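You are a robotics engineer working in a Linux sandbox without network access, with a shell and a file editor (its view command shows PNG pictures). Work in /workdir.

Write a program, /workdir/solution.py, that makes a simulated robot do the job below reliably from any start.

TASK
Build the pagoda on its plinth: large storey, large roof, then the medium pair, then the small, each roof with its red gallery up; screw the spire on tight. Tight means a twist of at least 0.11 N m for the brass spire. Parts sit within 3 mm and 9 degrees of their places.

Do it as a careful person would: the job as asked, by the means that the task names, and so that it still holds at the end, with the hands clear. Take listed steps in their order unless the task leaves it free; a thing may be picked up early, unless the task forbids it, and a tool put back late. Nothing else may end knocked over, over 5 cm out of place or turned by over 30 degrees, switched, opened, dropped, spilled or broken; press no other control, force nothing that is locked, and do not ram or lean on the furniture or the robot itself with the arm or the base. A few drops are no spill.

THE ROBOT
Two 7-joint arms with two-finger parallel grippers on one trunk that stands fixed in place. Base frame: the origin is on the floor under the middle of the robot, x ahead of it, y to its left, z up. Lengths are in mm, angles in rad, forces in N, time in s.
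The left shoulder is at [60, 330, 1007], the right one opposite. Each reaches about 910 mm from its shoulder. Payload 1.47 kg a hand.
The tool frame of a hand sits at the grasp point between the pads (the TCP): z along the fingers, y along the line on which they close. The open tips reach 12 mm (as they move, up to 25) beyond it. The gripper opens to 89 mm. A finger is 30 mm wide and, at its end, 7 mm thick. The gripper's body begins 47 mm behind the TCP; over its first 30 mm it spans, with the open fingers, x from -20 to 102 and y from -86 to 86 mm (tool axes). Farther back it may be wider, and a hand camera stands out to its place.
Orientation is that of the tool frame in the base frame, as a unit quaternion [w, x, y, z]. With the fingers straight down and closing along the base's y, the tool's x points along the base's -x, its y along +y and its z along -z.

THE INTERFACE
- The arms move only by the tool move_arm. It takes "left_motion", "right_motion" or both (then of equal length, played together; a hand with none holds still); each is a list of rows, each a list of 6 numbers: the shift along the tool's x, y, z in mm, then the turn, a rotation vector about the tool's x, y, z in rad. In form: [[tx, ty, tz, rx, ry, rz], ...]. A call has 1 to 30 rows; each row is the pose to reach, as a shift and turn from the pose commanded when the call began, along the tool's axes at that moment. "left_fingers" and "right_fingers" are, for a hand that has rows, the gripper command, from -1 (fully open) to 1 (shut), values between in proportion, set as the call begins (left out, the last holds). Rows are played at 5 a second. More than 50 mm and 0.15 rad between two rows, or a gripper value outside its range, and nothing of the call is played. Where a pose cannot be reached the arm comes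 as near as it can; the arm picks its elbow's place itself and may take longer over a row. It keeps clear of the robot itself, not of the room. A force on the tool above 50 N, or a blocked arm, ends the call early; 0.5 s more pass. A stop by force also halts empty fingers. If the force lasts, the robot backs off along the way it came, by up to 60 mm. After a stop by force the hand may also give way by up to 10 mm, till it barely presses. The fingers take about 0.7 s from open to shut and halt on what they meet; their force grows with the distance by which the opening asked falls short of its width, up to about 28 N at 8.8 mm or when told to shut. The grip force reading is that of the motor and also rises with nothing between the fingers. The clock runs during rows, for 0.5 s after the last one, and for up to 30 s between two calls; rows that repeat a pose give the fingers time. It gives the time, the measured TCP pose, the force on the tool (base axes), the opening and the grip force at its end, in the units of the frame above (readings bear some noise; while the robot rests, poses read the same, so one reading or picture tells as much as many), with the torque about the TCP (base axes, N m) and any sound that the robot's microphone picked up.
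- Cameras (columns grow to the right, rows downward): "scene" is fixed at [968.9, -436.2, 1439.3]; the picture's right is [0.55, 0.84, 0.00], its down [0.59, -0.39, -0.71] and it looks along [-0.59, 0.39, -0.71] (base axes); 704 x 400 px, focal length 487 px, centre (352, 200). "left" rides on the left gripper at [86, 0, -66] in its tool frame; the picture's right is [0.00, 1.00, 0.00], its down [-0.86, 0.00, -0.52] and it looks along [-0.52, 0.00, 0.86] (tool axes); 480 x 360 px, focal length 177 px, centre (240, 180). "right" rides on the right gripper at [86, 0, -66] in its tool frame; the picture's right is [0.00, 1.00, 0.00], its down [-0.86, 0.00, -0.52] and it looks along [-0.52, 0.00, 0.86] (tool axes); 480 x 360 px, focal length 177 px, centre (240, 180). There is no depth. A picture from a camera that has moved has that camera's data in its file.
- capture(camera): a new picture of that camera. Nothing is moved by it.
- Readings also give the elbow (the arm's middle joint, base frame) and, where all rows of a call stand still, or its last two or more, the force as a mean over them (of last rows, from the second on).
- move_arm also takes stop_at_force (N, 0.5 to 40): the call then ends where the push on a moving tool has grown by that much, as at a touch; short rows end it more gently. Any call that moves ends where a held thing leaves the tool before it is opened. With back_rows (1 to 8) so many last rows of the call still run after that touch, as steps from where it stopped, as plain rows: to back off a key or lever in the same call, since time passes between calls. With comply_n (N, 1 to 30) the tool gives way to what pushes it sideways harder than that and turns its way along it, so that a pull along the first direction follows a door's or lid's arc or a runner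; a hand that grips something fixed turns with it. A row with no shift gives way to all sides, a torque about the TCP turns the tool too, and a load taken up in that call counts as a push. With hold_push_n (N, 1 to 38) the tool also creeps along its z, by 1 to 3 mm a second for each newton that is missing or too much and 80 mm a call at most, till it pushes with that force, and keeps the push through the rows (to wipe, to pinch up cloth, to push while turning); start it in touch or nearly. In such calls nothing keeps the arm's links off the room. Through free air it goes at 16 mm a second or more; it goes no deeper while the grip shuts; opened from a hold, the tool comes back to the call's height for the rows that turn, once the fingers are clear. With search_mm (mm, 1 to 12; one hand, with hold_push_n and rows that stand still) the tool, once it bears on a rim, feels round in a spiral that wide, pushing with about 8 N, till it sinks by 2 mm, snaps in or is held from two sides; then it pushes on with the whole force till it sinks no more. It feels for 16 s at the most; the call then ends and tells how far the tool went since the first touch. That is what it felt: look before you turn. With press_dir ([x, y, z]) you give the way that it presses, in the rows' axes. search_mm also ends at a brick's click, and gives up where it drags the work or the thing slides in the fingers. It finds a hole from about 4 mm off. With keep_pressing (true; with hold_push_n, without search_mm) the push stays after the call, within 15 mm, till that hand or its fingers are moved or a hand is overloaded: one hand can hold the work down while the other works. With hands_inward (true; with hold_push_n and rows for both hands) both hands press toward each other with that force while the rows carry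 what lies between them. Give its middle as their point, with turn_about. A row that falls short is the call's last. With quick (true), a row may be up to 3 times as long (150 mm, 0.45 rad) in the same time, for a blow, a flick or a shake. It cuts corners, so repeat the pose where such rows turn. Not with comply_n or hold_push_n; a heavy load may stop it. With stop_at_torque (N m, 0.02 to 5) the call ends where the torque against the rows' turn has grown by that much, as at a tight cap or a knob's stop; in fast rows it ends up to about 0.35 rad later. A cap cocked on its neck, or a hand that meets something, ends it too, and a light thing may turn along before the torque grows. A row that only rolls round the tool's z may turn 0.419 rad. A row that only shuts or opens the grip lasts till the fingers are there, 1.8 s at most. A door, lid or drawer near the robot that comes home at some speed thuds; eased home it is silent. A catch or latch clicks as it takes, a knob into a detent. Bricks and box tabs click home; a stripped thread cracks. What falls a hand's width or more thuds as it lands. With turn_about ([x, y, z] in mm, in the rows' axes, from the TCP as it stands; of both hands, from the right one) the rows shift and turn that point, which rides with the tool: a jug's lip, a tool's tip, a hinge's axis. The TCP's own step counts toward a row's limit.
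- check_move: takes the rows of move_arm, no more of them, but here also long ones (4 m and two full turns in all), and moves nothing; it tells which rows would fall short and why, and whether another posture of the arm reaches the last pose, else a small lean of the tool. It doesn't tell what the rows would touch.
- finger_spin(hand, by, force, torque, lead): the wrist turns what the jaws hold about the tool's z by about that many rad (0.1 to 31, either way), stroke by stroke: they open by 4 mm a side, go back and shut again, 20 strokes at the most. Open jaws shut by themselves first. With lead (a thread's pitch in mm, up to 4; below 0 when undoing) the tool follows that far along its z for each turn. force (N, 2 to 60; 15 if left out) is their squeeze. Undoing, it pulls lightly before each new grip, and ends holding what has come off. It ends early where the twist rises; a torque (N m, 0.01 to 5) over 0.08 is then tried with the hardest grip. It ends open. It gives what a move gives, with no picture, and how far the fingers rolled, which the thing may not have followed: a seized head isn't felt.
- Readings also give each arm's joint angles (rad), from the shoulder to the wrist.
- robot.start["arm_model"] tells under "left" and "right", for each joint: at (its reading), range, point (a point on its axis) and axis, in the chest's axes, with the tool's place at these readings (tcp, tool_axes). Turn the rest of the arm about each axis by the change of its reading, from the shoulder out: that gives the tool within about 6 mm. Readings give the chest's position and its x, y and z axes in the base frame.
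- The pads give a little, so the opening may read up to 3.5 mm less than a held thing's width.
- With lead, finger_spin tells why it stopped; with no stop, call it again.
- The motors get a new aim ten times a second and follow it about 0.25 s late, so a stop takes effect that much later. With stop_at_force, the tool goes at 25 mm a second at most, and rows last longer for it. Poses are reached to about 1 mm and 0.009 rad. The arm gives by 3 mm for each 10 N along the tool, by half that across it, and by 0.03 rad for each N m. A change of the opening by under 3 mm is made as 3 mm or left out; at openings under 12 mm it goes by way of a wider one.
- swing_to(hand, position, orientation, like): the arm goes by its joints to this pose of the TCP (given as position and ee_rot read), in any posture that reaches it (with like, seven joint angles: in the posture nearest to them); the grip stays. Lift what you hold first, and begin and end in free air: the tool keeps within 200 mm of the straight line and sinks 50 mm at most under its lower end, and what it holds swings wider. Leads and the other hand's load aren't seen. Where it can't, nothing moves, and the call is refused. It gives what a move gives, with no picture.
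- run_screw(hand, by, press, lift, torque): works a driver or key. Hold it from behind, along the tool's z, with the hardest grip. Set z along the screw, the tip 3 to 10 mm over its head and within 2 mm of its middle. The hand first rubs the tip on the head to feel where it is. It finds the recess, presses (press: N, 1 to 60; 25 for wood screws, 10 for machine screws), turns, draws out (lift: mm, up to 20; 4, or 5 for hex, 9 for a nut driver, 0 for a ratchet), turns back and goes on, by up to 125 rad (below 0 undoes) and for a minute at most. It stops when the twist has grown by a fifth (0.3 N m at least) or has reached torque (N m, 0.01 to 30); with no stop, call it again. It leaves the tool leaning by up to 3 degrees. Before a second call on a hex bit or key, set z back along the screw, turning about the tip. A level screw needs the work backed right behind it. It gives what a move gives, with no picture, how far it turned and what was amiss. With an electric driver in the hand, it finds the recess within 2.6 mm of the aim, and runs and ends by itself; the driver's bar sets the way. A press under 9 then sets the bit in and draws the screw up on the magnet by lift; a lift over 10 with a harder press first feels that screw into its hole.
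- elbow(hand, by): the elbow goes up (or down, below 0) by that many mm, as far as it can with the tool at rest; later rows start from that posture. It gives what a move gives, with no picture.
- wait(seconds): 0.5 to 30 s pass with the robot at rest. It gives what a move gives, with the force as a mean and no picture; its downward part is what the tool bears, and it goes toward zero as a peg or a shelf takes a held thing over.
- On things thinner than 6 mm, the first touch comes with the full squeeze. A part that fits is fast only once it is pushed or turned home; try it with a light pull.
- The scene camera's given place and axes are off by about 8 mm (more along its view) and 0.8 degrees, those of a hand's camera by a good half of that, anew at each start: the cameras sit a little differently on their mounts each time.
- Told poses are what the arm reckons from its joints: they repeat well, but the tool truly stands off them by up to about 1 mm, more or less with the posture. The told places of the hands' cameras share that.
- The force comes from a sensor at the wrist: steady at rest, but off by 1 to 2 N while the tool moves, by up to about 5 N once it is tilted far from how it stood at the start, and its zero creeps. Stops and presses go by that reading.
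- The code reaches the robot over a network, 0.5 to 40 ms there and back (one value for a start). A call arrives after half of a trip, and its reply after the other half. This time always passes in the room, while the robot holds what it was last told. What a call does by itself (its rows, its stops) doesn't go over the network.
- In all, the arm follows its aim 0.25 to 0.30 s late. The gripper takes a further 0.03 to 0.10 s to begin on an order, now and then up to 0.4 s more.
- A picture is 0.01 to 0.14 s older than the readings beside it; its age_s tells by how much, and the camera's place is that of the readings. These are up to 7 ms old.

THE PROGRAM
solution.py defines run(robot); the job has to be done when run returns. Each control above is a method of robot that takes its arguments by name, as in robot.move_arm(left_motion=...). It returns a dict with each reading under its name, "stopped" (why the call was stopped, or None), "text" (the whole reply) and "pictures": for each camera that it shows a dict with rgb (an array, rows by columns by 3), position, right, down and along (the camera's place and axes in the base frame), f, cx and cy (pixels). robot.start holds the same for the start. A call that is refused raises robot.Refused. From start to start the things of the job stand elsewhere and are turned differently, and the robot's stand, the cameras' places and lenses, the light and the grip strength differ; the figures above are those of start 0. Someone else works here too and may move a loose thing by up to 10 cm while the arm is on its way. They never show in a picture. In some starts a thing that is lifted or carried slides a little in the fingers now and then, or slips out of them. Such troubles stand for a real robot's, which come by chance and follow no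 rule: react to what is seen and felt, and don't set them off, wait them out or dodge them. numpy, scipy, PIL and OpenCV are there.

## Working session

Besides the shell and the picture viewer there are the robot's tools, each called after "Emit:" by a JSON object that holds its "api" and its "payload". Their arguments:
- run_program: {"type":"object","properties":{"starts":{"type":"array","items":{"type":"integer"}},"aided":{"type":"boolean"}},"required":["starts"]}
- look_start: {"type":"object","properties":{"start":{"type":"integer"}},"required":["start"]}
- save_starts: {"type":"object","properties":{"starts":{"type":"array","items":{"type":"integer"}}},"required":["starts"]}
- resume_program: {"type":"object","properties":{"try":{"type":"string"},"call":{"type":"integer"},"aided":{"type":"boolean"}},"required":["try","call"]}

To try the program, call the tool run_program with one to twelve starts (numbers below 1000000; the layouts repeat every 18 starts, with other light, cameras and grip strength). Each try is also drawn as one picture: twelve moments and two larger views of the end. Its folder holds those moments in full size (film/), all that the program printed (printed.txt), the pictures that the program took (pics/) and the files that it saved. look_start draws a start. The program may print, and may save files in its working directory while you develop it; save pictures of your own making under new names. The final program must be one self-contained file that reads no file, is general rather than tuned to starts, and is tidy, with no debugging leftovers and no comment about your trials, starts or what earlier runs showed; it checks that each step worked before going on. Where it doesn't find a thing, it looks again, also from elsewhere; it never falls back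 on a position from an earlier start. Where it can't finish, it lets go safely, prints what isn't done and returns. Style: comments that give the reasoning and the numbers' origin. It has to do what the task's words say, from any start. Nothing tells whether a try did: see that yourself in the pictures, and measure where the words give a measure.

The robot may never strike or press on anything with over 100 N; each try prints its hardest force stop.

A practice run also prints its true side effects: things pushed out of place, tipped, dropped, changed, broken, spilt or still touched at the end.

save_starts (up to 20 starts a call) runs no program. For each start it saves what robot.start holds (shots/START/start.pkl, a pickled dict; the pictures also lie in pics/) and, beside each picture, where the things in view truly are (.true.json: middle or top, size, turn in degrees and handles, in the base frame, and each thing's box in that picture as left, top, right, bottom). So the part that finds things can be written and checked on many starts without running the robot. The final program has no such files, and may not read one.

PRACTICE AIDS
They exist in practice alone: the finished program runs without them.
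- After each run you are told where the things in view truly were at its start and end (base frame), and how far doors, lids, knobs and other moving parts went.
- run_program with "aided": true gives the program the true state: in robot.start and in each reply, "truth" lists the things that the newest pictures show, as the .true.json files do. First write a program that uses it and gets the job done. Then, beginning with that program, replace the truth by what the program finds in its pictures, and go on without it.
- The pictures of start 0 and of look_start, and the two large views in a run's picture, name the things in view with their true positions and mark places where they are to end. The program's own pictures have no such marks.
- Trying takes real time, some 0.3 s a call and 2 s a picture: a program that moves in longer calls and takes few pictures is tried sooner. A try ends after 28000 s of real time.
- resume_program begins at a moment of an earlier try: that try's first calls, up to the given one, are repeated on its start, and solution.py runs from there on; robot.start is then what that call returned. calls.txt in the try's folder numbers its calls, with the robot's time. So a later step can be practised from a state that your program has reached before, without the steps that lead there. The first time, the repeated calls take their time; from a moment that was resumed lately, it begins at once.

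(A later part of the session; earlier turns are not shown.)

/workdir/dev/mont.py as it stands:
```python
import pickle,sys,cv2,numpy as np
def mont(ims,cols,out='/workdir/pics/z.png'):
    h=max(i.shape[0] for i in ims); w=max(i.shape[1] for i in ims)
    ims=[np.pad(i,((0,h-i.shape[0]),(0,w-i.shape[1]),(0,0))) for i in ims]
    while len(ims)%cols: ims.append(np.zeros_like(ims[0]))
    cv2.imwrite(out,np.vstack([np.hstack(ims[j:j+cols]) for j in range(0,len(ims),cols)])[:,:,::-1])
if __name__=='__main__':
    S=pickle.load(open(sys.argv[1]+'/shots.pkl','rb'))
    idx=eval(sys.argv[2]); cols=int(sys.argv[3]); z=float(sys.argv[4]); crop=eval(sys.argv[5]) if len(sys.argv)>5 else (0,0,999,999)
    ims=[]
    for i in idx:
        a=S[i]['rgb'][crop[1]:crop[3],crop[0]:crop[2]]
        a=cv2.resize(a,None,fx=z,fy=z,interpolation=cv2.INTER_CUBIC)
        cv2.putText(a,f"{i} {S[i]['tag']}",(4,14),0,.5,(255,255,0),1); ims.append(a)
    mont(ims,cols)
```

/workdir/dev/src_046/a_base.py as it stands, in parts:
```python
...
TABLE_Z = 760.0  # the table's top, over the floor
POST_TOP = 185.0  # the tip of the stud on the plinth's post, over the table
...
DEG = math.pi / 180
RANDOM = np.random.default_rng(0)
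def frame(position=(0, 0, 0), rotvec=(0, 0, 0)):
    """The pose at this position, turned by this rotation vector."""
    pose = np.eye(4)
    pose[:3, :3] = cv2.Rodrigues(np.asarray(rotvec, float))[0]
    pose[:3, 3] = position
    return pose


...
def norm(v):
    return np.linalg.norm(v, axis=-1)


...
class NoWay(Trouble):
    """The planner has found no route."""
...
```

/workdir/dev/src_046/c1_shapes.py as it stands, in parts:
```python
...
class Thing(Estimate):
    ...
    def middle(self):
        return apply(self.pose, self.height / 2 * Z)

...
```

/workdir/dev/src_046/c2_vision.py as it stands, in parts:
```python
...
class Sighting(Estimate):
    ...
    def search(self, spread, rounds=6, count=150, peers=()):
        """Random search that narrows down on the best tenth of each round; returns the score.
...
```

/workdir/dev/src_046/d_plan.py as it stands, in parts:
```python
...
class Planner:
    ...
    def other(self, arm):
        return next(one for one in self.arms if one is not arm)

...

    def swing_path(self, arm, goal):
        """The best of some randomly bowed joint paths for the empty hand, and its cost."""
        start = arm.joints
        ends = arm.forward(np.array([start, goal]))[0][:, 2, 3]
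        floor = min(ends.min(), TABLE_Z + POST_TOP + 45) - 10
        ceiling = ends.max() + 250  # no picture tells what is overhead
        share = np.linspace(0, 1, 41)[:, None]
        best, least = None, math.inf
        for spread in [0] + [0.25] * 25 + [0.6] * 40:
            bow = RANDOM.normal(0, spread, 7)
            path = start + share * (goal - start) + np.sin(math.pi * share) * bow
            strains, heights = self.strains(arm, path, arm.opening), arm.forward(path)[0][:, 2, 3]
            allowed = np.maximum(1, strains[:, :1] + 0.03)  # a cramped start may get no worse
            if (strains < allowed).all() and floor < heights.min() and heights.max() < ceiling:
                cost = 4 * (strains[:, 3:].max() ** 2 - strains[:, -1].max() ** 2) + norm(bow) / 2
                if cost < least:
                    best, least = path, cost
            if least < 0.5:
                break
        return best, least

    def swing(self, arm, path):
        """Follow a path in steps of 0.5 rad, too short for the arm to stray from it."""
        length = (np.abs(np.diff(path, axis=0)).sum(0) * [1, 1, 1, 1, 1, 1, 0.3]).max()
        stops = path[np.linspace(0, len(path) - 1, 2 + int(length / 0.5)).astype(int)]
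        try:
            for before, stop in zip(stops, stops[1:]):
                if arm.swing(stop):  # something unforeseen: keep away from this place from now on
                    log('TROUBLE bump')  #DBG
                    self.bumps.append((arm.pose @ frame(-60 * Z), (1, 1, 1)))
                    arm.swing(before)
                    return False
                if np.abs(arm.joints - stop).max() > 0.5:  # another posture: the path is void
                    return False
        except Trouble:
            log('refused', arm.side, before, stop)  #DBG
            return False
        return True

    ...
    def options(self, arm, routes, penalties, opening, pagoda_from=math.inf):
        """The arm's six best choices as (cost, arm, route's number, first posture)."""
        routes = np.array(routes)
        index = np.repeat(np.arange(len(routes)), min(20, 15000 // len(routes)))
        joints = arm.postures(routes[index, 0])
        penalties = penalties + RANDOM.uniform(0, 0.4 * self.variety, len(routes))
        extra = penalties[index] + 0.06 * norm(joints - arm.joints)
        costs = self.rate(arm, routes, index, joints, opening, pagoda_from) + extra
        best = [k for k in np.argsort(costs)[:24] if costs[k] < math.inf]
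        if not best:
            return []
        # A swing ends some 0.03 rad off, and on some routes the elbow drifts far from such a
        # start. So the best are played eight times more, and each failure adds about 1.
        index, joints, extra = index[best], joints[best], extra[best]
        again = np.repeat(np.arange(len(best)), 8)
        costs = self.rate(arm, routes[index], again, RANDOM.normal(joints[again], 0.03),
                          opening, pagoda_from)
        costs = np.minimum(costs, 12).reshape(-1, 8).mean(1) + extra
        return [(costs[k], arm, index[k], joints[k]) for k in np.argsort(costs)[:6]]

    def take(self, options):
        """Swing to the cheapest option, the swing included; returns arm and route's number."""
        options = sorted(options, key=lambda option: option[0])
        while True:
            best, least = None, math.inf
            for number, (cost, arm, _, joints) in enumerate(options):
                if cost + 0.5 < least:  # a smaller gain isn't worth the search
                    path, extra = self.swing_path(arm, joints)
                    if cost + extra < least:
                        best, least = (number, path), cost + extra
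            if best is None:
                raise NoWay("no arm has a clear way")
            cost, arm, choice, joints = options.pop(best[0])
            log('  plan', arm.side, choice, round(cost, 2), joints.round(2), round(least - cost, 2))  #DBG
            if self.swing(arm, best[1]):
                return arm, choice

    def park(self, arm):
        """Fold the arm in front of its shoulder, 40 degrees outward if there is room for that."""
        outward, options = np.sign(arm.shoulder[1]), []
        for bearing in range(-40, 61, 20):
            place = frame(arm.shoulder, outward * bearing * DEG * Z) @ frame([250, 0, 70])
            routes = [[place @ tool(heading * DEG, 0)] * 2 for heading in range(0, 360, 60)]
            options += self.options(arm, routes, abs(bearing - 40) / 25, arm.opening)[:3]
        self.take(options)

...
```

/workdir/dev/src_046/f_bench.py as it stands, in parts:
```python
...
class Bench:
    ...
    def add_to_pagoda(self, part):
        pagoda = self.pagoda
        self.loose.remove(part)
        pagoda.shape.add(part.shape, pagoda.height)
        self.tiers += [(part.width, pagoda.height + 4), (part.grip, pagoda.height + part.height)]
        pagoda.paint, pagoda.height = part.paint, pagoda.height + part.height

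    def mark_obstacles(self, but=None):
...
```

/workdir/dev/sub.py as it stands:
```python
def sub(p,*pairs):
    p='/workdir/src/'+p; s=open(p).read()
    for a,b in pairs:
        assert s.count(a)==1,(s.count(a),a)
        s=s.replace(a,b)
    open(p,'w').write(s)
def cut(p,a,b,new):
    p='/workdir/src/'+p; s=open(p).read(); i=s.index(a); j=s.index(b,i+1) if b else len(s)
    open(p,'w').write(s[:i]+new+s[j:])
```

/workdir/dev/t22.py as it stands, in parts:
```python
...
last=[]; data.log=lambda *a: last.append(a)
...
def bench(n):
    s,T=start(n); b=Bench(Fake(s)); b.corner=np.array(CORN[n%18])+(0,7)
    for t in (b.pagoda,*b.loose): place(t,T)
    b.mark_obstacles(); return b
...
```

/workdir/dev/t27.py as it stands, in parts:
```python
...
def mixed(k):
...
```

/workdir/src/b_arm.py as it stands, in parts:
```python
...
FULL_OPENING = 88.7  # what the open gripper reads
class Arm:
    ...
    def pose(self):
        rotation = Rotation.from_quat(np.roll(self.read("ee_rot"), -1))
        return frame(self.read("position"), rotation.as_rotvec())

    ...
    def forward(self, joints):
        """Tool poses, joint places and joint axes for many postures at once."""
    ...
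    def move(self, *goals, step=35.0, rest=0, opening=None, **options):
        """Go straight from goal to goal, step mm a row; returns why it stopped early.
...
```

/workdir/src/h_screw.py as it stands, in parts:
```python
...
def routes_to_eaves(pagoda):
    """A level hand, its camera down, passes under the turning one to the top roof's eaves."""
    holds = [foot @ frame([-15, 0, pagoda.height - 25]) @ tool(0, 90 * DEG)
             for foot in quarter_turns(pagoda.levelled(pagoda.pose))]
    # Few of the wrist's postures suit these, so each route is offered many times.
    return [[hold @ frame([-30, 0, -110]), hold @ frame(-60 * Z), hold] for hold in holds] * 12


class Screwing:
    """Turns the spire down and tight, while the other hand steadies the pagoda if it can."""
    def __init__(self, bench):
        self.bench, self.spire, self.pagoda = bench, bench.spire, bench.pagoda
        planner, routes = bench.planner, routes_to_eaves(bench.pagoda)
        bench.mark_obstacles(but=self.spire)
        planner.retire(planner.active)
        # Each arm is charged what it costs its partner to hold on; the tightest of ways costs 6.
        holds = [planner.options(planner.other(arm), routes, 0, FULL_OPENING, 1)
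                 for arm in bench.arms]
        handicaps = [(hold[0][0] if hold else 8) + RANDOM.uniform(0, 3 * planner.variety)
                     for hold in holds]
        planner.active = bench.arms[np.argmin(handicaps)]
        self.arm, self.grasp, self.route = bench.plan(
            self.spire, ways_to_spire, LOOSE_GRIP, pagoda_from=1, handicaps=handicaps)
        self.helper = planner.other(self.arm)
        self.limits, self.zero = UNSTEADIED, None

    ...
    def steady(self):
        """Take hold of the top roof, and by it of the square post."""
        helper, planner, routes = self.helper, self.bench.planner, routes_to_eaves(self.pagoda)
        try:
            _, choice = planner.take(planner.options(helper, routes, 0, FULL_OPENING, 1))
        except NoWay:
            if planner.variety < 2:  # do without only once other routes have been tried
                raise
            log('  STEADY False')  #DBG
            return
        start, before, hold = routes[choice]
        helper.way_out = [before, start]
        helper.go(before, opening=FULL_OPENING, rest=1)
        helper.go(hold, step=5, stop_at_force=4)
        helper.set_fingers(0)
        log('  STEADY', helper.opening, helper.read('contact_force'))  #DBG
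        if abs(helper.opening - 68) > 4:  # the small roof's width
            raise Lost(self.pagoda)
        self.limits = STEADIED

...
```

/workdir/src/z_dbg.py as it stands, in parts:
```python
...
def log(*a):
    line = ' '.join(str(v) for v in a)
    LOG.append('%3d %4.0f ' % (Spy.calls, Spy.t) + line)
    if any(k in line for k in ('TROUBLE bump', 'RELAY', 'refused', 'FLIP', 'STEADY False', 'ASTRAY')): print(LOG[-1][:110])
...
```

```bash
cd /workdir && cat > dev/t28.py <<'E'
"""helper's way on mixed layouts, with retries as in persist"""
import sys; sys.path.insert(0,'/workdir/dev')
import data; from data import *
from t27 import *
for k in eval(sys.argv[1]):
    n,i,b=mixed(k); pl=b.planner; out=[]
    for p in list(b.loose)[:-1]: b.add_to_pagoda(p)
    p=b.spire; p.pose=b.pagoda.pose@frame(180*Z); p.on_post=True; p.standoff=4; b.mark_obstacles()
    for a in b.arms[::-1]: pl.park(a)
    for rep in range(int(sys.argv[2])):
        pl.variety=rep; s=''
        try:
            e=Screwing(b); s='%s%.1f'%(e.arm.side[0],last[-1][3]); e.arm.move(*e.route[:3]); e.arm.way_out=e.route[1::-1]; R=routes_to_eaves(b.pagoda); o=pl.options(e.helper,R,0,FULL_OPENING,1); s+=' n%d'%len(o)
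            pl.take(o); s+=' H%.1f+%.1f'%(last[-1][3],last[-1][5]); s+=' P'; pl.park(e.helper); s+='%.1f'%last[-1][5]
        except NoWay:
            s+=' NONE'
            if len(sys.argv)>3: print(e.helper.joints,*[(round(x[0],1),x[3]) for x in o],sep='\n')
        out.append(s)
    print('%2d'%k,b.pagoda.middle[:2].round(),round(math.atan2(b.pagoda.pose[1,0],b.pagoda.pose[0,0])/DEG%90),' | '.join(out),flush=True)
E
(OMP_NUM_THREADS=1 timeout 500 python3 dev/t28.py "range(100,135)" 2 > /tmp/a.txt 2>&1 &  OMP_NUM_THREADS=1 timeout 200 python3 dev/t28.py "[18,19]" 4 v; OMP_NUM_THREADS=1 timeout 400 python3 dev/t28.py "range(135,163)" 2;  wait; cat /tmp/a.txt)
```

```text
[-0.22 -0.79 -0.08  2.37 -0.06  1.56  1.12]
(np.float64(1.0), array([ 1.15,  1.11,  0.24,  1.02, -1.52,  2.04, -0.97]))
(np.float64(1.0), array([ 1.19,  1.1 ,  0.15,  1.02, -1.45,  2.  , -0.97]))
(np.float64(1.0), array([ 1.07,  1.13,  0.41,  1.02, -1.65,  2.11, -0.97]))
(np.float64(1.0), array([ 1.02,  1.15,  0.5 ,  1.02, -1.74,  2.15, -0.97]))
(np.float64(1.0), array([ 1.02,  1.15,  0.52,  1.03, -1.75,  2.16, -0.97]))
(np.float64(1.0), array([ 1.17,  1.1 ,  0.19,  1.02, -1.48,  2.02, -0.97]))
[-0.22 -0.79 -0.08  2.37 -0.06  1.56  1.12]
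(np.float64(1.0), array([ 1.09,  1.12,  0.36,  1.02, -1.62,  2.09, -0.97]))
(np.float64(1.0), array([ 1.08,  1.12,  0.37,  1.02, -1.62,  2.09, -0.97]))
(np.float64(1.0), array([ 1.01,  1.16,  0.54,  1.03, -1.77,  2.17, -0.98]))
(np.float64(1.0), array([ 0.96,  1.18,  0.64,  1.03, -1.86,  2.22, -0.99]))
(np.float64(1.0), array([ 1.21,  1.09,  0.11,  1.02, -1.42,  1.98, -0.97]))
(np.float64(1.1), array([ 1.12,  1.11,  0.29,  1.02, -1.56,  2.06, -0.97]))
[ 0.3  -1.01 -0.54  2.33 -0.46  1.73 -0.43]
(np.float64(1.1), array([ 1.06,  1.13,  0.42,  1.02, -1.66,  2.12, -0.97]))
(np.float64(1.1), array([ 1.04,  1.14,  0.46,  1.02, -1.7 ,  2.14, -0.97]))
(np.float64(1.1), array([ 1.04,  1.14,  0.47,  1.02, -1.71,  2.14, -0.97]))
(np.float64(1.1), array([ 1.04,  1.14,  0.48,  1.02, -1.71,  2.14, -0.97]))
(np.float64(1.1), array([ 1.1 ,  1.12,  0.34,  1.02, -1.6 ,  2.08, -0.97]))
(np.float64(1.1), array([ 1.07,  1.13,  0.41,  1.02, -1.65,  2.11, -0.97]))
18 [565.  55.] 48 r0.9 n6 H0.2+3.5 P2.0 | l2.2 n6 NONE | l5.3 n6 NONE | l4.4 n6 NONE
19 [532. -97.] 40 l0.9 n6 H0.7+3.9 P2.6 | l2.0 n6 H1.6+1.6 P2.7 | r6.3 n6 H1.7+0.0 P0.5 | l1.6 n6 H1.5+0.4 P0.5
135 [565. -51.] 58 l0.9 n6 H0.3+0.4 P1.3 | l1.5 n6 H0.3+1.9 P0.5
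136 [564.  34.] 79 l0.9 n6 H1.6+0.4 P0.5 | r1.5 n6 H1.6+0.0 P0.0
137 [535.  22.] 73 l0.9 n6 H1.6+0.5 P1.3 | r1.8 n6 H1.6+0.0 P0.0
138 [655.  40.] 77 l1.0 n6 H0.4+0.4 P0.5 | l1.5 n6 H1.6+0.3 P0.5
139 [ 562. -102.] 45 l1.0 n6 H0.8+3.6 P3.1 | l3.1 n6 H1.4+3.0 P1.9
140 [691.  61.] 78 l4.0 n6 H1.5+0.6 P2.1 | l4.4 n6 H2.6+1.5 P2.4
141 [597. -34.] 65 l0.9 n6 H0.4+0.3 P0.5 | l2.3 n6 H0.5+1.8 P0.5
142 [ 604. -130.] 89 r0.9 n6 H0.2+0.4 P0.2 | r3.7 n6 H0.2+0.3 P0.3
143 [585.  50.] 74 l0.9 n6 H0.3+0.9 P1.9 | r2.1 n6 H0.4+0.2 P0.0
144 [568. 215.] 33 l1.0 n6 H2.5+3.1 P0.4 | l3.0 n6 H0.5+0.5 P0.7
145 [662. -66.] 84 r1.0 n6 H0.2+0.3 P0.3 | r2.8 n6 H0.2+0.3 P0.1
146 [573. 164.] 33 l1.1 n6 NONE | l3.0 n6 H0.5+2.9 P0.6
147 [687. -76.] 21 r1.8 n6 H0.5+0.0 P0.0 | r3.6 n6 H0.2+0.0 P0.0
148 [649. -36.] 75 r1.0 n6 H0.8+0.4 P0.0 | r3.6 n6 H0.8+0.0 P0.0
149 [579. 103.] 88 l0.9 n6 H1.6+2.0 P0.5 | l3.3 n6 H0.3+0.8 P0.4
150 [665. -76.] 89 r1.0 n6 H0.2+0.3 P0.3 | r2.2 n6 H0.5+0.0 P0.2
151 [658.  27.] 1 l1.3 n6 H1.6+0.4 P0.9 | l3.3 n6 H0.4+0.5 P0.5
152 [582.  82.] 9 r1.1 n6 H0.3+0.3 P0.3 | l2.6 n6 H2.5+1.3 P2.7
100 [637.  70.] 10 l0.9 n6 H1.6+0.3 P0.6 | l2.4 n6 H1.7+0.5 P0.5
101 [567. 125.] 86 l0.9 n6 H0.4+1.4 P1.2 | l3.2 n6 H0.2+2.3 P2.1
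102 [574. -57.] 25 r1.0 n6 H0.3+1.4 P1.1 | r3.2 n6 H0.3+0.9 P0.9
103 [678.  -2.] 65 l7.1 n6 H2.8+1.0 P2.1 | l9.9 n6 H1.7+0.6 P2.0
104 [535. 114.] 79 r0.9 n6 H0.4+0.3 P0.0 | r1.5 n6 H1.6+0.0 P0.0
105 [547. 125.] 7 l0.9 n6 H1.6+0.8 P0.6 | r2.1 n6 H2.4+0.0 P0.0
106 [683. -73.] 52 r3.0 n6 H1.7+0.0 P0.5 | r5.3 n6 H1.7+0.0 P0.3
107 [656. -27.] 9 r1.1 n6 H0.2+0.0 P0.0 | r2.2 n6 H0.3+0.4 P0.3
108 [588. -72.] 76 r0.9 n6 H0.2+0.4 P0.4 | l1.1 n6 H0.2+0.4 P0.3
109 [ 671. -100.] 2 r0.9 n6 H0.2+0.5 P0.3 | r1.2 n6 H0.3+0.0 P0.0
110 [511. -30.] 17 r0.9 n6 H0.3+0.4 P0.0 | r2.8 n6 H0.3+0.0 P0.0
111 [550.  -8.] 5 r0.9 n6 H0.3+0.1 P0.0 | r2.8 n6 H0.2+0.0 P0.0
112 [549.   3.] 37 r0.9 n6 H0.4+1.9 P1.2 | l2.9 n6 NONE
113 [584. 109.] 41 r3.1 n6 H1.7+0.4 P0.3 | r4.6 n6 H1.7+0.3 P0.5
114 [635. -91.] 74 r1.0 n6 H0.7+0.1 P0.0 | r3.8 n6 H0.7+0.0 P0.0
115 [677.  63.] 43 l1.5 n6 H2.6+0.3 P0.3 | l2.1 n6 H0.3+0.5 P0.6
116 [682.  -4.] 68 l8.1 n5 H4.1+0.2 P1.5 | r10.4 n6 H2.5+0.0 P0.3
117 [577. -78.] 85 r0.9 n6 H0.5+0.3 P0.0 | r1.9 n6 H0.2+0.0 P0.0
118 [563. -30.] 83 l0.9 n6 H1.6+0.6 P0.8 | l1.5 n6 H1.6+1.1 P0.8
119 [581. -75.] 25 r1.0 n6 H0.4+0.0 P0.0 | l2.2 n6 NONE
120 [536. 126.] 38 r0.9 n6 H3.1+0.0 P0.5 | r3.0 n6 H2.3+0.5 P1.4
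121 [639.  20.] 21 r1.8 n6 H0.3+0.1 P0.0 | r2.4 n6 H0.9+0.3 P0.3
122 [569. 167.] 76 l1.7 n6 H0.9+0.9 P0.8 | l4.2 n6 H1.0+0.5 P0.6
123 [622. -65.] 64 r1.4 n6 H0.7+0.3 P0.3 | r4.0 n6 H1.6+0.4 P0.4
```

```bash
cd /workdir && python3 - <<'E'
import sys; sys.path.insert(0,'dev')
from sub import *
sub('d_plan.py',('''        routes = np.array(routes)
        index = np.repeat(np.arange(len(routes)), min(20, 15000 // len(routes)))
        joints = arm.postures''','''        routes = np.array(routes)
        each = np.clip(20 * len(routes), 400, 15000) // len(routes)  # postures to try
        index = np.repeat(np.arange(len(routes)), each)
        joints = arm.postures'''),
('''        best = [k for k in np.argsort(costs)[:24] if costs[k] < math.inf]
''','''        fourth = np.sort(costs.reshape(-1, each))[index, 3]  # for variety: three to a route
        best = [k for k in np.argsort(costs) if costs[k] < fourth[k]][:24]
'''))
cut('d_plan.py','    def take(self','    def park(','''    def cheapest(self, options):
        """The least cost, the swing included, with that option's number and the swing's path."""
        best = math.inf, None, None
        for number in np.argsort([option[0] for option in options]):
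            cost, arm, _, joints = options[number]
            if cost + 0.5 < best[0]:  # a smaller gain isn't worth the search
                path, extra = self.swing_path(arm, joints)
                if cost + extra < best[0]:
                    best = cost + extra, number, path
        return best

    def take(self, options):
        """Swing to the cheapest option that works; returns the arm and the route's number."""
        while True:
            least, number, path = self.cheapest(options)
            if least == math.inf:
                raise NoWay("no arm has a clear way")
            log('  plan', options[number][1].side, options[number][2], round(options[number][0], 2), options[number][3].round(2), round(least - options[number][0], 2))  #DBG
            _, arm, choice, _ = options.pop(number)
            if self.swing(arm, path):
                return arm, choice

''')
sub('h_screw.py',('''    # Few of the wrist's postures suit these, so each route is offered many times.
    return [[hold @ frame([-30, 0, -110]), hold @ frame(-60 * Z), hold] for hold in holds] * 12
''','''    return [[hold @ frame([-30, 0, -110]), hold @ frame(-60 * Z), hold] for hold in holds]
'''),
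('''        # Each arm is charged what it costs its partner to hold on; the tightest of ways costs 6.
        holds = [planner.options(planner.other(arm), routes, 0, FULL_OPENING, 1)
                 for arm in bench.arms]
        handicaps = [(hold[0][0] if hold else 8) + RANDOM.uniform(0, 3 * planner.variety)
                     for hold in holds]
''','''        # Each arm is charged what it costs its partner to hold on, and 12 if that can't.
        holds = [planner.cheapest(planner.options(planner.other(arm), routes, 0, FULL_OPENING, 1))
                 for arm in bench.arms]
        handicaps = [min(hold[0], 12) + RANDOM.uniform(0, 3 * planner.variety) for hold in holds]
'''),
("            if planner.variety < 2:  # do without","            if planner.variety < 3:  # do without"))
E
(OMP_NUM_THREADS=1 timeout 560 python3 dev/t28.py "[18,19,146,112,119,139,144,103,116]+list(range(160,190))" 2 > /tmp/a.txt 2>&1 &  OMP_NUM_THREADS=1 timeout 560 python3 dev/t25.py "range(18)" 3;  wait; cat /tmp/a.txt)
```

```text
 0 r0.9 n6 H0.2+0.2 | r0.9 n6 H0.2+0.4 | r0.9 n6 H0.2+0.2 25s
 1 r3.2 n6 H0.3+0.0 | r4.1 n6 H0.4+0.2 | r3.4 n6 H0.5+0.3 31s
 2 r0.9 n6 H0.3+0.1 | r0.9 n6 H0.3+0.1 | r0.9 n6 H0.3+0.1 26s
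 3 r1.1 n6 H0.5+0.3 | r1.1 n6 H0.3+0.0 | r1.0 n6 H0.3+0.1 26s
 4 l3.2 n3 H1.6+0.5 | r3.0 n6 H0.4+0.3 | l3.9 n3 H1.6+0.5 33s
 5 l4.0 n3 NONE | l2.5 n3 H1.6+0.8 | l3.2 n3 NONE 39s
 6 r0.9 n3 H0.3+0.0 | r0.9 n3 H0.3+0.1 | r0.9 n3 H0.3+0.0 24s
 7 r1.0 n6 H0.3+0.4 | r1.0 n6 H0.4+0.0 | r1.0 n6 H0.3+0.3 26s
 8 r0.9 n6 H0.2+1.2 | r0.9 n6 H0.3+0.3 | r0.9 n6 H0.3+0.3 28s
 9 r1.6 n3 H0.5+0.2 | r1.4 n3 H0.3+0.3 | r3.2 n3 H2.3+0.1 25s
10 r1.0 n6 H0.3+0.1 | r1.0 n6 H0.4+0.0 | r1.0 n6 H0.3+0.0 30s
11 l1.4 n3 H1.6+0.5 | l1.4 n3 H1.6+0.4 | l1.2 n3 H1.6+0.5 31s
12 r2.8 n6 H1.7+0.3 | r4.6 n4 H2.5+0.3 | r2.9 n5 H2.5+0.3 29s
13 l2.1 n3 H1.6+0.4 | l2.9 n3 H1.6+0.3 | l2.2 n3 H1.6+0.4 23s
14 l1.3 n3 H0.4+0.7 | l1.5 n3 H0.4+0.7 | l1.3 n3 H0.4+0.9 32s
15 r1.0 n3 H0.5+0.3 | r1.0 n4 H0.5+0.3 | r1.0 n3 H0.3+0.4 25s
16 r1.6 n6 H0.4+0.2 | r1.4 n6 H1.6+0.3 | r1.2 n6 H0.4+0.1 24s
17 r1.0 n6 H0.4+0.5 | r1.0 n6 H0.4+0.4 | r1.0 n6 H0.3+0.4 26s
18 [565.  55.] 48 r1.4 n5 NONE | r2.5 n5 H3.8+0.3 P1.0
19 [532. -97.] 40 l2.5 n3 H0.7+2.7 P1.6 | l2.0 n3 H1.7+1.7 P1.3
146 [573. 164.] 33 l2.2 n3 NONE | l13.9 n3 NONE
112 [549.   3.] 37 r1.3 n6 H0.4+0.3 P0.7 | r4.2 n6 H1.8+0.3 P0.3
119 [581. -75.] 25 r1.0 n6 H0.4+0.0 P0.0 | r3.3 n6 H0.6+0.4 P0.3
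139 [ 562. -102.] 45 l1.5 n4 H3.5+0.2 P3.3 | l2.1 n4 H3.2+1.0 P2.3
144 [568. 215.] 33 l12.7 n3 H1.7+3.7 P1.4 | l15.2 n3 NONE
103 [678.  -2.] 65 l7.5 n3 H1.6+2.5 P1.8 | r10.3 n3 H3.5+0.0 P0.3
116 [682.  -4.] 68 l8.3 n3 H3.3+0.9 P1.5 | l9.8 n1 H3.1+0.8 P1.1
160 [ 667. -108.] 24 r0.9 n6 H0.5+0.0 P0.0 | r3.6 n6 H0.5+0.5 P0.3
161 [577.  47.] 26 r0.9 n6 H0.4+0.0 P0.0 | r2.6 n6 H0.4+0.2 P0.6
162 [677. -39.] 25 r2.8 n6 H0.5+0.0 P0.0 | r5.3 n3 H2.8+0.0 P0.0
163 [576. 124.] 18 l1.9 n3 H1.6+1.3 P0.4 | l3.3 n3 H1.7+1.7 P0.7
164 [535. -55.] 59 r1.1 n6 H0.4+0.0 P0.0 | r2.1 n6 H0.3+0.0 P0.2
165 [522. -63.] 2 r1.0 n6 H0.4+0.2 P0.7 | r2.6 n6 H0.3+0.2 P0.2
166 [584. 130.] 80 l3.4 n3 H0.4+1.7 P0.7 | l3.6 n3 H0.5+2.5 P0.4
167 [664.  38.] 11 l2.0 n3 H0.4+0.5 P0.3 | l3.9 n3 H2.6+0.4 P0.4
168 [454. -51.] 90 r0.9 n3 H0.3+0.0 P0.0 | r1.2 n3 H2.5+0.0 P0.0
169 [566.  99.] 8 r1.1 n6 H0.4+0.3 P0.6 | r3.4 n6 H0.5+0.3 P0.3
170 [638. 211.] 78 l1.4 n6 H1.9+0.5 P0.7 | l3.4 n6 H1.8+0.5 P0.8
171 [631. 113.] 9 l1.6 n3 H1.6+0.4 P0.7 | l2.6 n3 H2.8+0.7 P0.4
172 [495. -70.] 57 l0.9 n3 H1.6+0.4 P0.4 | l2.4 n3 H0.6+1.4 P2.8
173 [629. 111.] 88 l1.8 n3 H1.6+0.3 P0.8 | l2.1 n3 H1.7+1.8 P0.6
```

```bash
cd /workdir && python3 - <<'E'
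import sys; sys.path.insert(0,'dev')
from sub import *
cut('d_plan.py','    def swing_path(self','        try:\n            for before, stop','''    def rate_swings(self, arm, paths):
        """The costs of the empty hand's paths, each through four postures; over 100: blocked."""
        joints = np.linspace(paths[:, :-1], paths[:, 1:], 14, axis=2).reshape(-1, 7)
        strains = self.strains(arm, joints, arm.opening).T.reshape(len(paths), 3 * 14, -1)
        heights = arm.forward(joints)[0][:, 2, 3].reshape(len(paths), -1)
        ends = heights[0, [0, -1]]
        floor = min(*ends, TABLE_Z + POST_TOP + 45) - 10
        ceiling = max(ends) + 250  # no picture tells what is overhead
        allowed = np.maximum(1, strains[:, :1] + 0.03)  # a cramped start may get no worse
        excess = ((strains - allowed).clip(0).sum((1, 2))
                  + np.abs(heights - heights.clip(floor, ceiling)).sum(1) / 50)
        tightness = strains[:, 3:].max((1, 2)) ** 2 - strains[:, -1].max(1) ** 2
        return np.where(excess > 0, 100 + excess, 4 * tightness)

    def swing_path(self, arm, goal):
        """Postures that lead to the goal, and the cost; the inner two are found by random search."""
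        straight = path = np.linspace(arm.joints, goal, 4)
        least = self.rate_swings(arm, path[None])[0]
        for spread in (0.2, 0.5, 0.4, 0.3, 0.3, 0.2, 0.2, 0.15, 0.1, 0.1):
            if least < 0.5:  # about two thirds of each margin are left
                break
            paths = np.tile(path, (24, 1, 1))
            # Bend some of the joints only, the two postures mostly alike.
            bends = RANDOM.normal(RANDOM.normal(0, spread, (24, 1, 7)), spread / 2, (24, 2, 7))
            paths[:, 1:3] += bends * RANDOM.integers(2, size=(24, 1, 7))
            costs = self.rate_swings(arm, paths) + norm(paths - straight).max(1) / 2
            if costs.min() < least:
                path, least = paths[costs.argmin()], costs.min()
        return path[::3] if path is straight else path, least if least < 100 else math.inf

    def swing(self, arm, path):
        """Follow a path in steps of 0.5 rad, too short for the arm to stray from it."""
        stops = [path[0]]
        for goal in path[1:]:
            length = np.abs((goal - stops[-1]) * [1, 1, 1, 1, 1, 1, 0.3]).max()  # a roll is harmless
            stops += list(np.linspace(stops[-1], goal, 2 + int(length / 0.5))[1:])
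''')
sub('d_plan.py',("""            if least == math.inf:
                raise NoWay""","""            if number is None:
                raise NoWay"""))
E
(OMP_NUM_THREADS=1 timeout 560 python3 dev/t28.py "[18,19,146,112,119,139,144,103,116]+list(range(160,190))" 2 > /tmp/a.txt 2>&1 &  OMP_NUM_THREADS=1 timeout 560 python3 dev/t25.py "[5,5,12,4,9,11,13,14,15,16,17,8]" 3;  wait; cat /tmp/a.txt)
```

```text
 5 l1.4 n3 H1.6+0.5 | l1.4 n3 H1.6+0.5 | l1.4 n3 H0.4+0.5 44s
 5 l1.4 n3 H0.4+0.4 | l1.4 n3 H1.6+0.5 | l1.4 n3 H2.5+0.5 38s
12 l1.5 n3 H1.6+0.4 | l1.4 n3 H1.6+0.6 | l1.4 n3 H1.6+0.5 46s
 4 r4.3 n6 H0.3+0.1 | r3.0 n6 H0.5+0.1 | r3.2 n6 H0.5+0.2 38s
 9 r1.9 n3 H0.8+0.2 | r3.3 n3 H2.2+0.4 | r1.4 n3 H0.5+0.2 26s
11 l1.2 n3 H1.6+0.4 | l1.3 n3 H1.6+0.3 | l1.2 n3 H1.6+0.2 30s
13 l2.3 n3 H1.6+0.4 | l3.0 n3 H1.6+0.3 | l2.5 n3 H1.6+0.5 22s
14 l1.3 n3 H0.4+0.4 | l1.5 n6 H0.4+0.5 | l1.4 n3 H0.4+0.5 30s
15 r1.0 n3 H0.5+0.2 | r1.0 n6 H0.5+0.2 | r1.0 n3 H0.5+0.2 23s
16 r1.4 n6 H0.3+0.1 | r1.4 n5 H0.4+0.2 | r1.1 n6 H0.2+0.1 23s
17 r1.0 n6 H0.3+0.3 | r1.0 n6 H0.3+0.3 | r1.0 n6 H0.3+0.4 24s
 8 r0.9 n6 H0.3+0.1 | r0.9 n6 H0.3+0.1 | r0.9 n6 H0.4+0.4 25s
18 [565.  55.] 48 r1.0 n6 H0.2+0.8 P0.6 | r4.3 n6 H2.0+0.5 P0.5
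19 [532. -97.] 40 r1.7 n3 H1.7+0.0 P0.4 | r3.5 n3 H0.5+0.5 P0.4
146 [573. 164.] 33 l1.7 n3 H2.5+0.5 P0.8 | l4.4 n3 H1.8+0.8 P0.9
112 [549.   3.] 37 r1.1 n6 H0.4+0.5 P0.5 | r1.9 n6 H0.4+0.4 P0.5
119 [581. -75.] 25 r1.0 n6 H0.4+0.0 P0.0 | l3.2 n3 H1.3+3.1 P2.3
139 [ 562. -102.] 45 l1.4 n5 H0.9+1.5 P1.4 | l3.1 n4 H1.8+0.4 P1.5
144 [568. 215.] 33 l1.6 n3 H1.7+0.7 P0.8 | l3.8 n3 H0.5+1.1 P0.5
103 [678.  -2.] 65 l7.7 n3 H1.9+0.5 P0.9 | l9.9 n3 H1.9+0.5 P0.8
116 [682.  -4.] 68 r8.4 n3 H2.4+0.2 P0.2 | l8.6 n2 H1.9+0.4 P1.1
160 [ 667. -108.] 24 r0.9 n6 H0.5+0.0 P0.0 | r1.9 n6 H0.7+0.3 P0.3
161 [577.  47.] 26 r0.9 n6 H0.4+0.0 P0.0 | r2.4 n6 H0.5+0.3 P0.5
162 [677. -39.] 25 r2.8 n4 H0.4+0.0 P0.0 | r3.3 n4 H1.8+0.0 P0.0
163 [576. 124.] 18 l1.4 n3 H1.6+0.5 P0.5 | l2.8 n3 H0.5+0.5 P0.5
164 [535. -55.] 59 r1.1 n6 H0.4+0.0 P0.0 | l3.5 n3 H0.6+0.7 P1.2
165 [522. -63.] 2 r1.0 n6 H0.3+0.0 P0.0 | r3.9 n6 H0.3+0.0 P0.0
166 [584. 130.] 80 l1.5 n3 H0.4+0.5 P0.4 | l3.9 n3 H0.4+0.4 P0.5
167 [664.  38.] 11 l1.9 n3 H1.6+0.5 P0.5 | l4.8 n3 H1.7+0.5 P0.5
168 [454. -51.] 90 r0.9 n3 H0.3+0.0 P0.0 | r2.3 n3 H1.8+0.0 P0.0
169 [566.  99.] 8 r1.1 n6 H0.3+0.2 P0.0 | r1.6 n6 H0.5+0.4 P0.4
170 [638. 211.] 78 l1.4 n6 H0.4+0.5 P0.4 | l2.4 n6 H0.3+0.5 P0.5
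```

```bash
cd /workdir && cat build.sh && ./build.sh final && wc -l solution.py src/* && awk 'length>100 {print FILENAME": "FNR": "length}' solution.py
```

```text
#!/bin/sh
# ./build.sh -> debug build; ./build.sh final -> tidy build
cd /workdir
python3 - "$1" <<'PY'
import sys,glob
final=sys.argv[1]=='final'
parts=[''.join(l for l in open(f) if not(final and '#DBG' in l)).strip('\n') for f in sorted(glob.glob('src/[a-y]*.py' if final else 'src/*.py'))]
open('solution.py','w').write('\n\n\n'.join(parts)+'\n')
PY
python3 -m py_compile solution.py; wc -l solution.py
2047 solution.py
  2047 solution.py
    82 src/a_base.py
   175 src/b_arm.py
   240 src/c1_shapes.py
   396 src/c2_vision.py
   236 src/d_plan.py
   183 src/e_grasps.py
   241 src/f_bench.py
   257 src/g_stack.py
   191 src/h_screw.py
    83 src/i_job.py
    87 src/z_dbg.py
  4218 total
solution.py: 1008: 101
solution.py: 1027: 101
```

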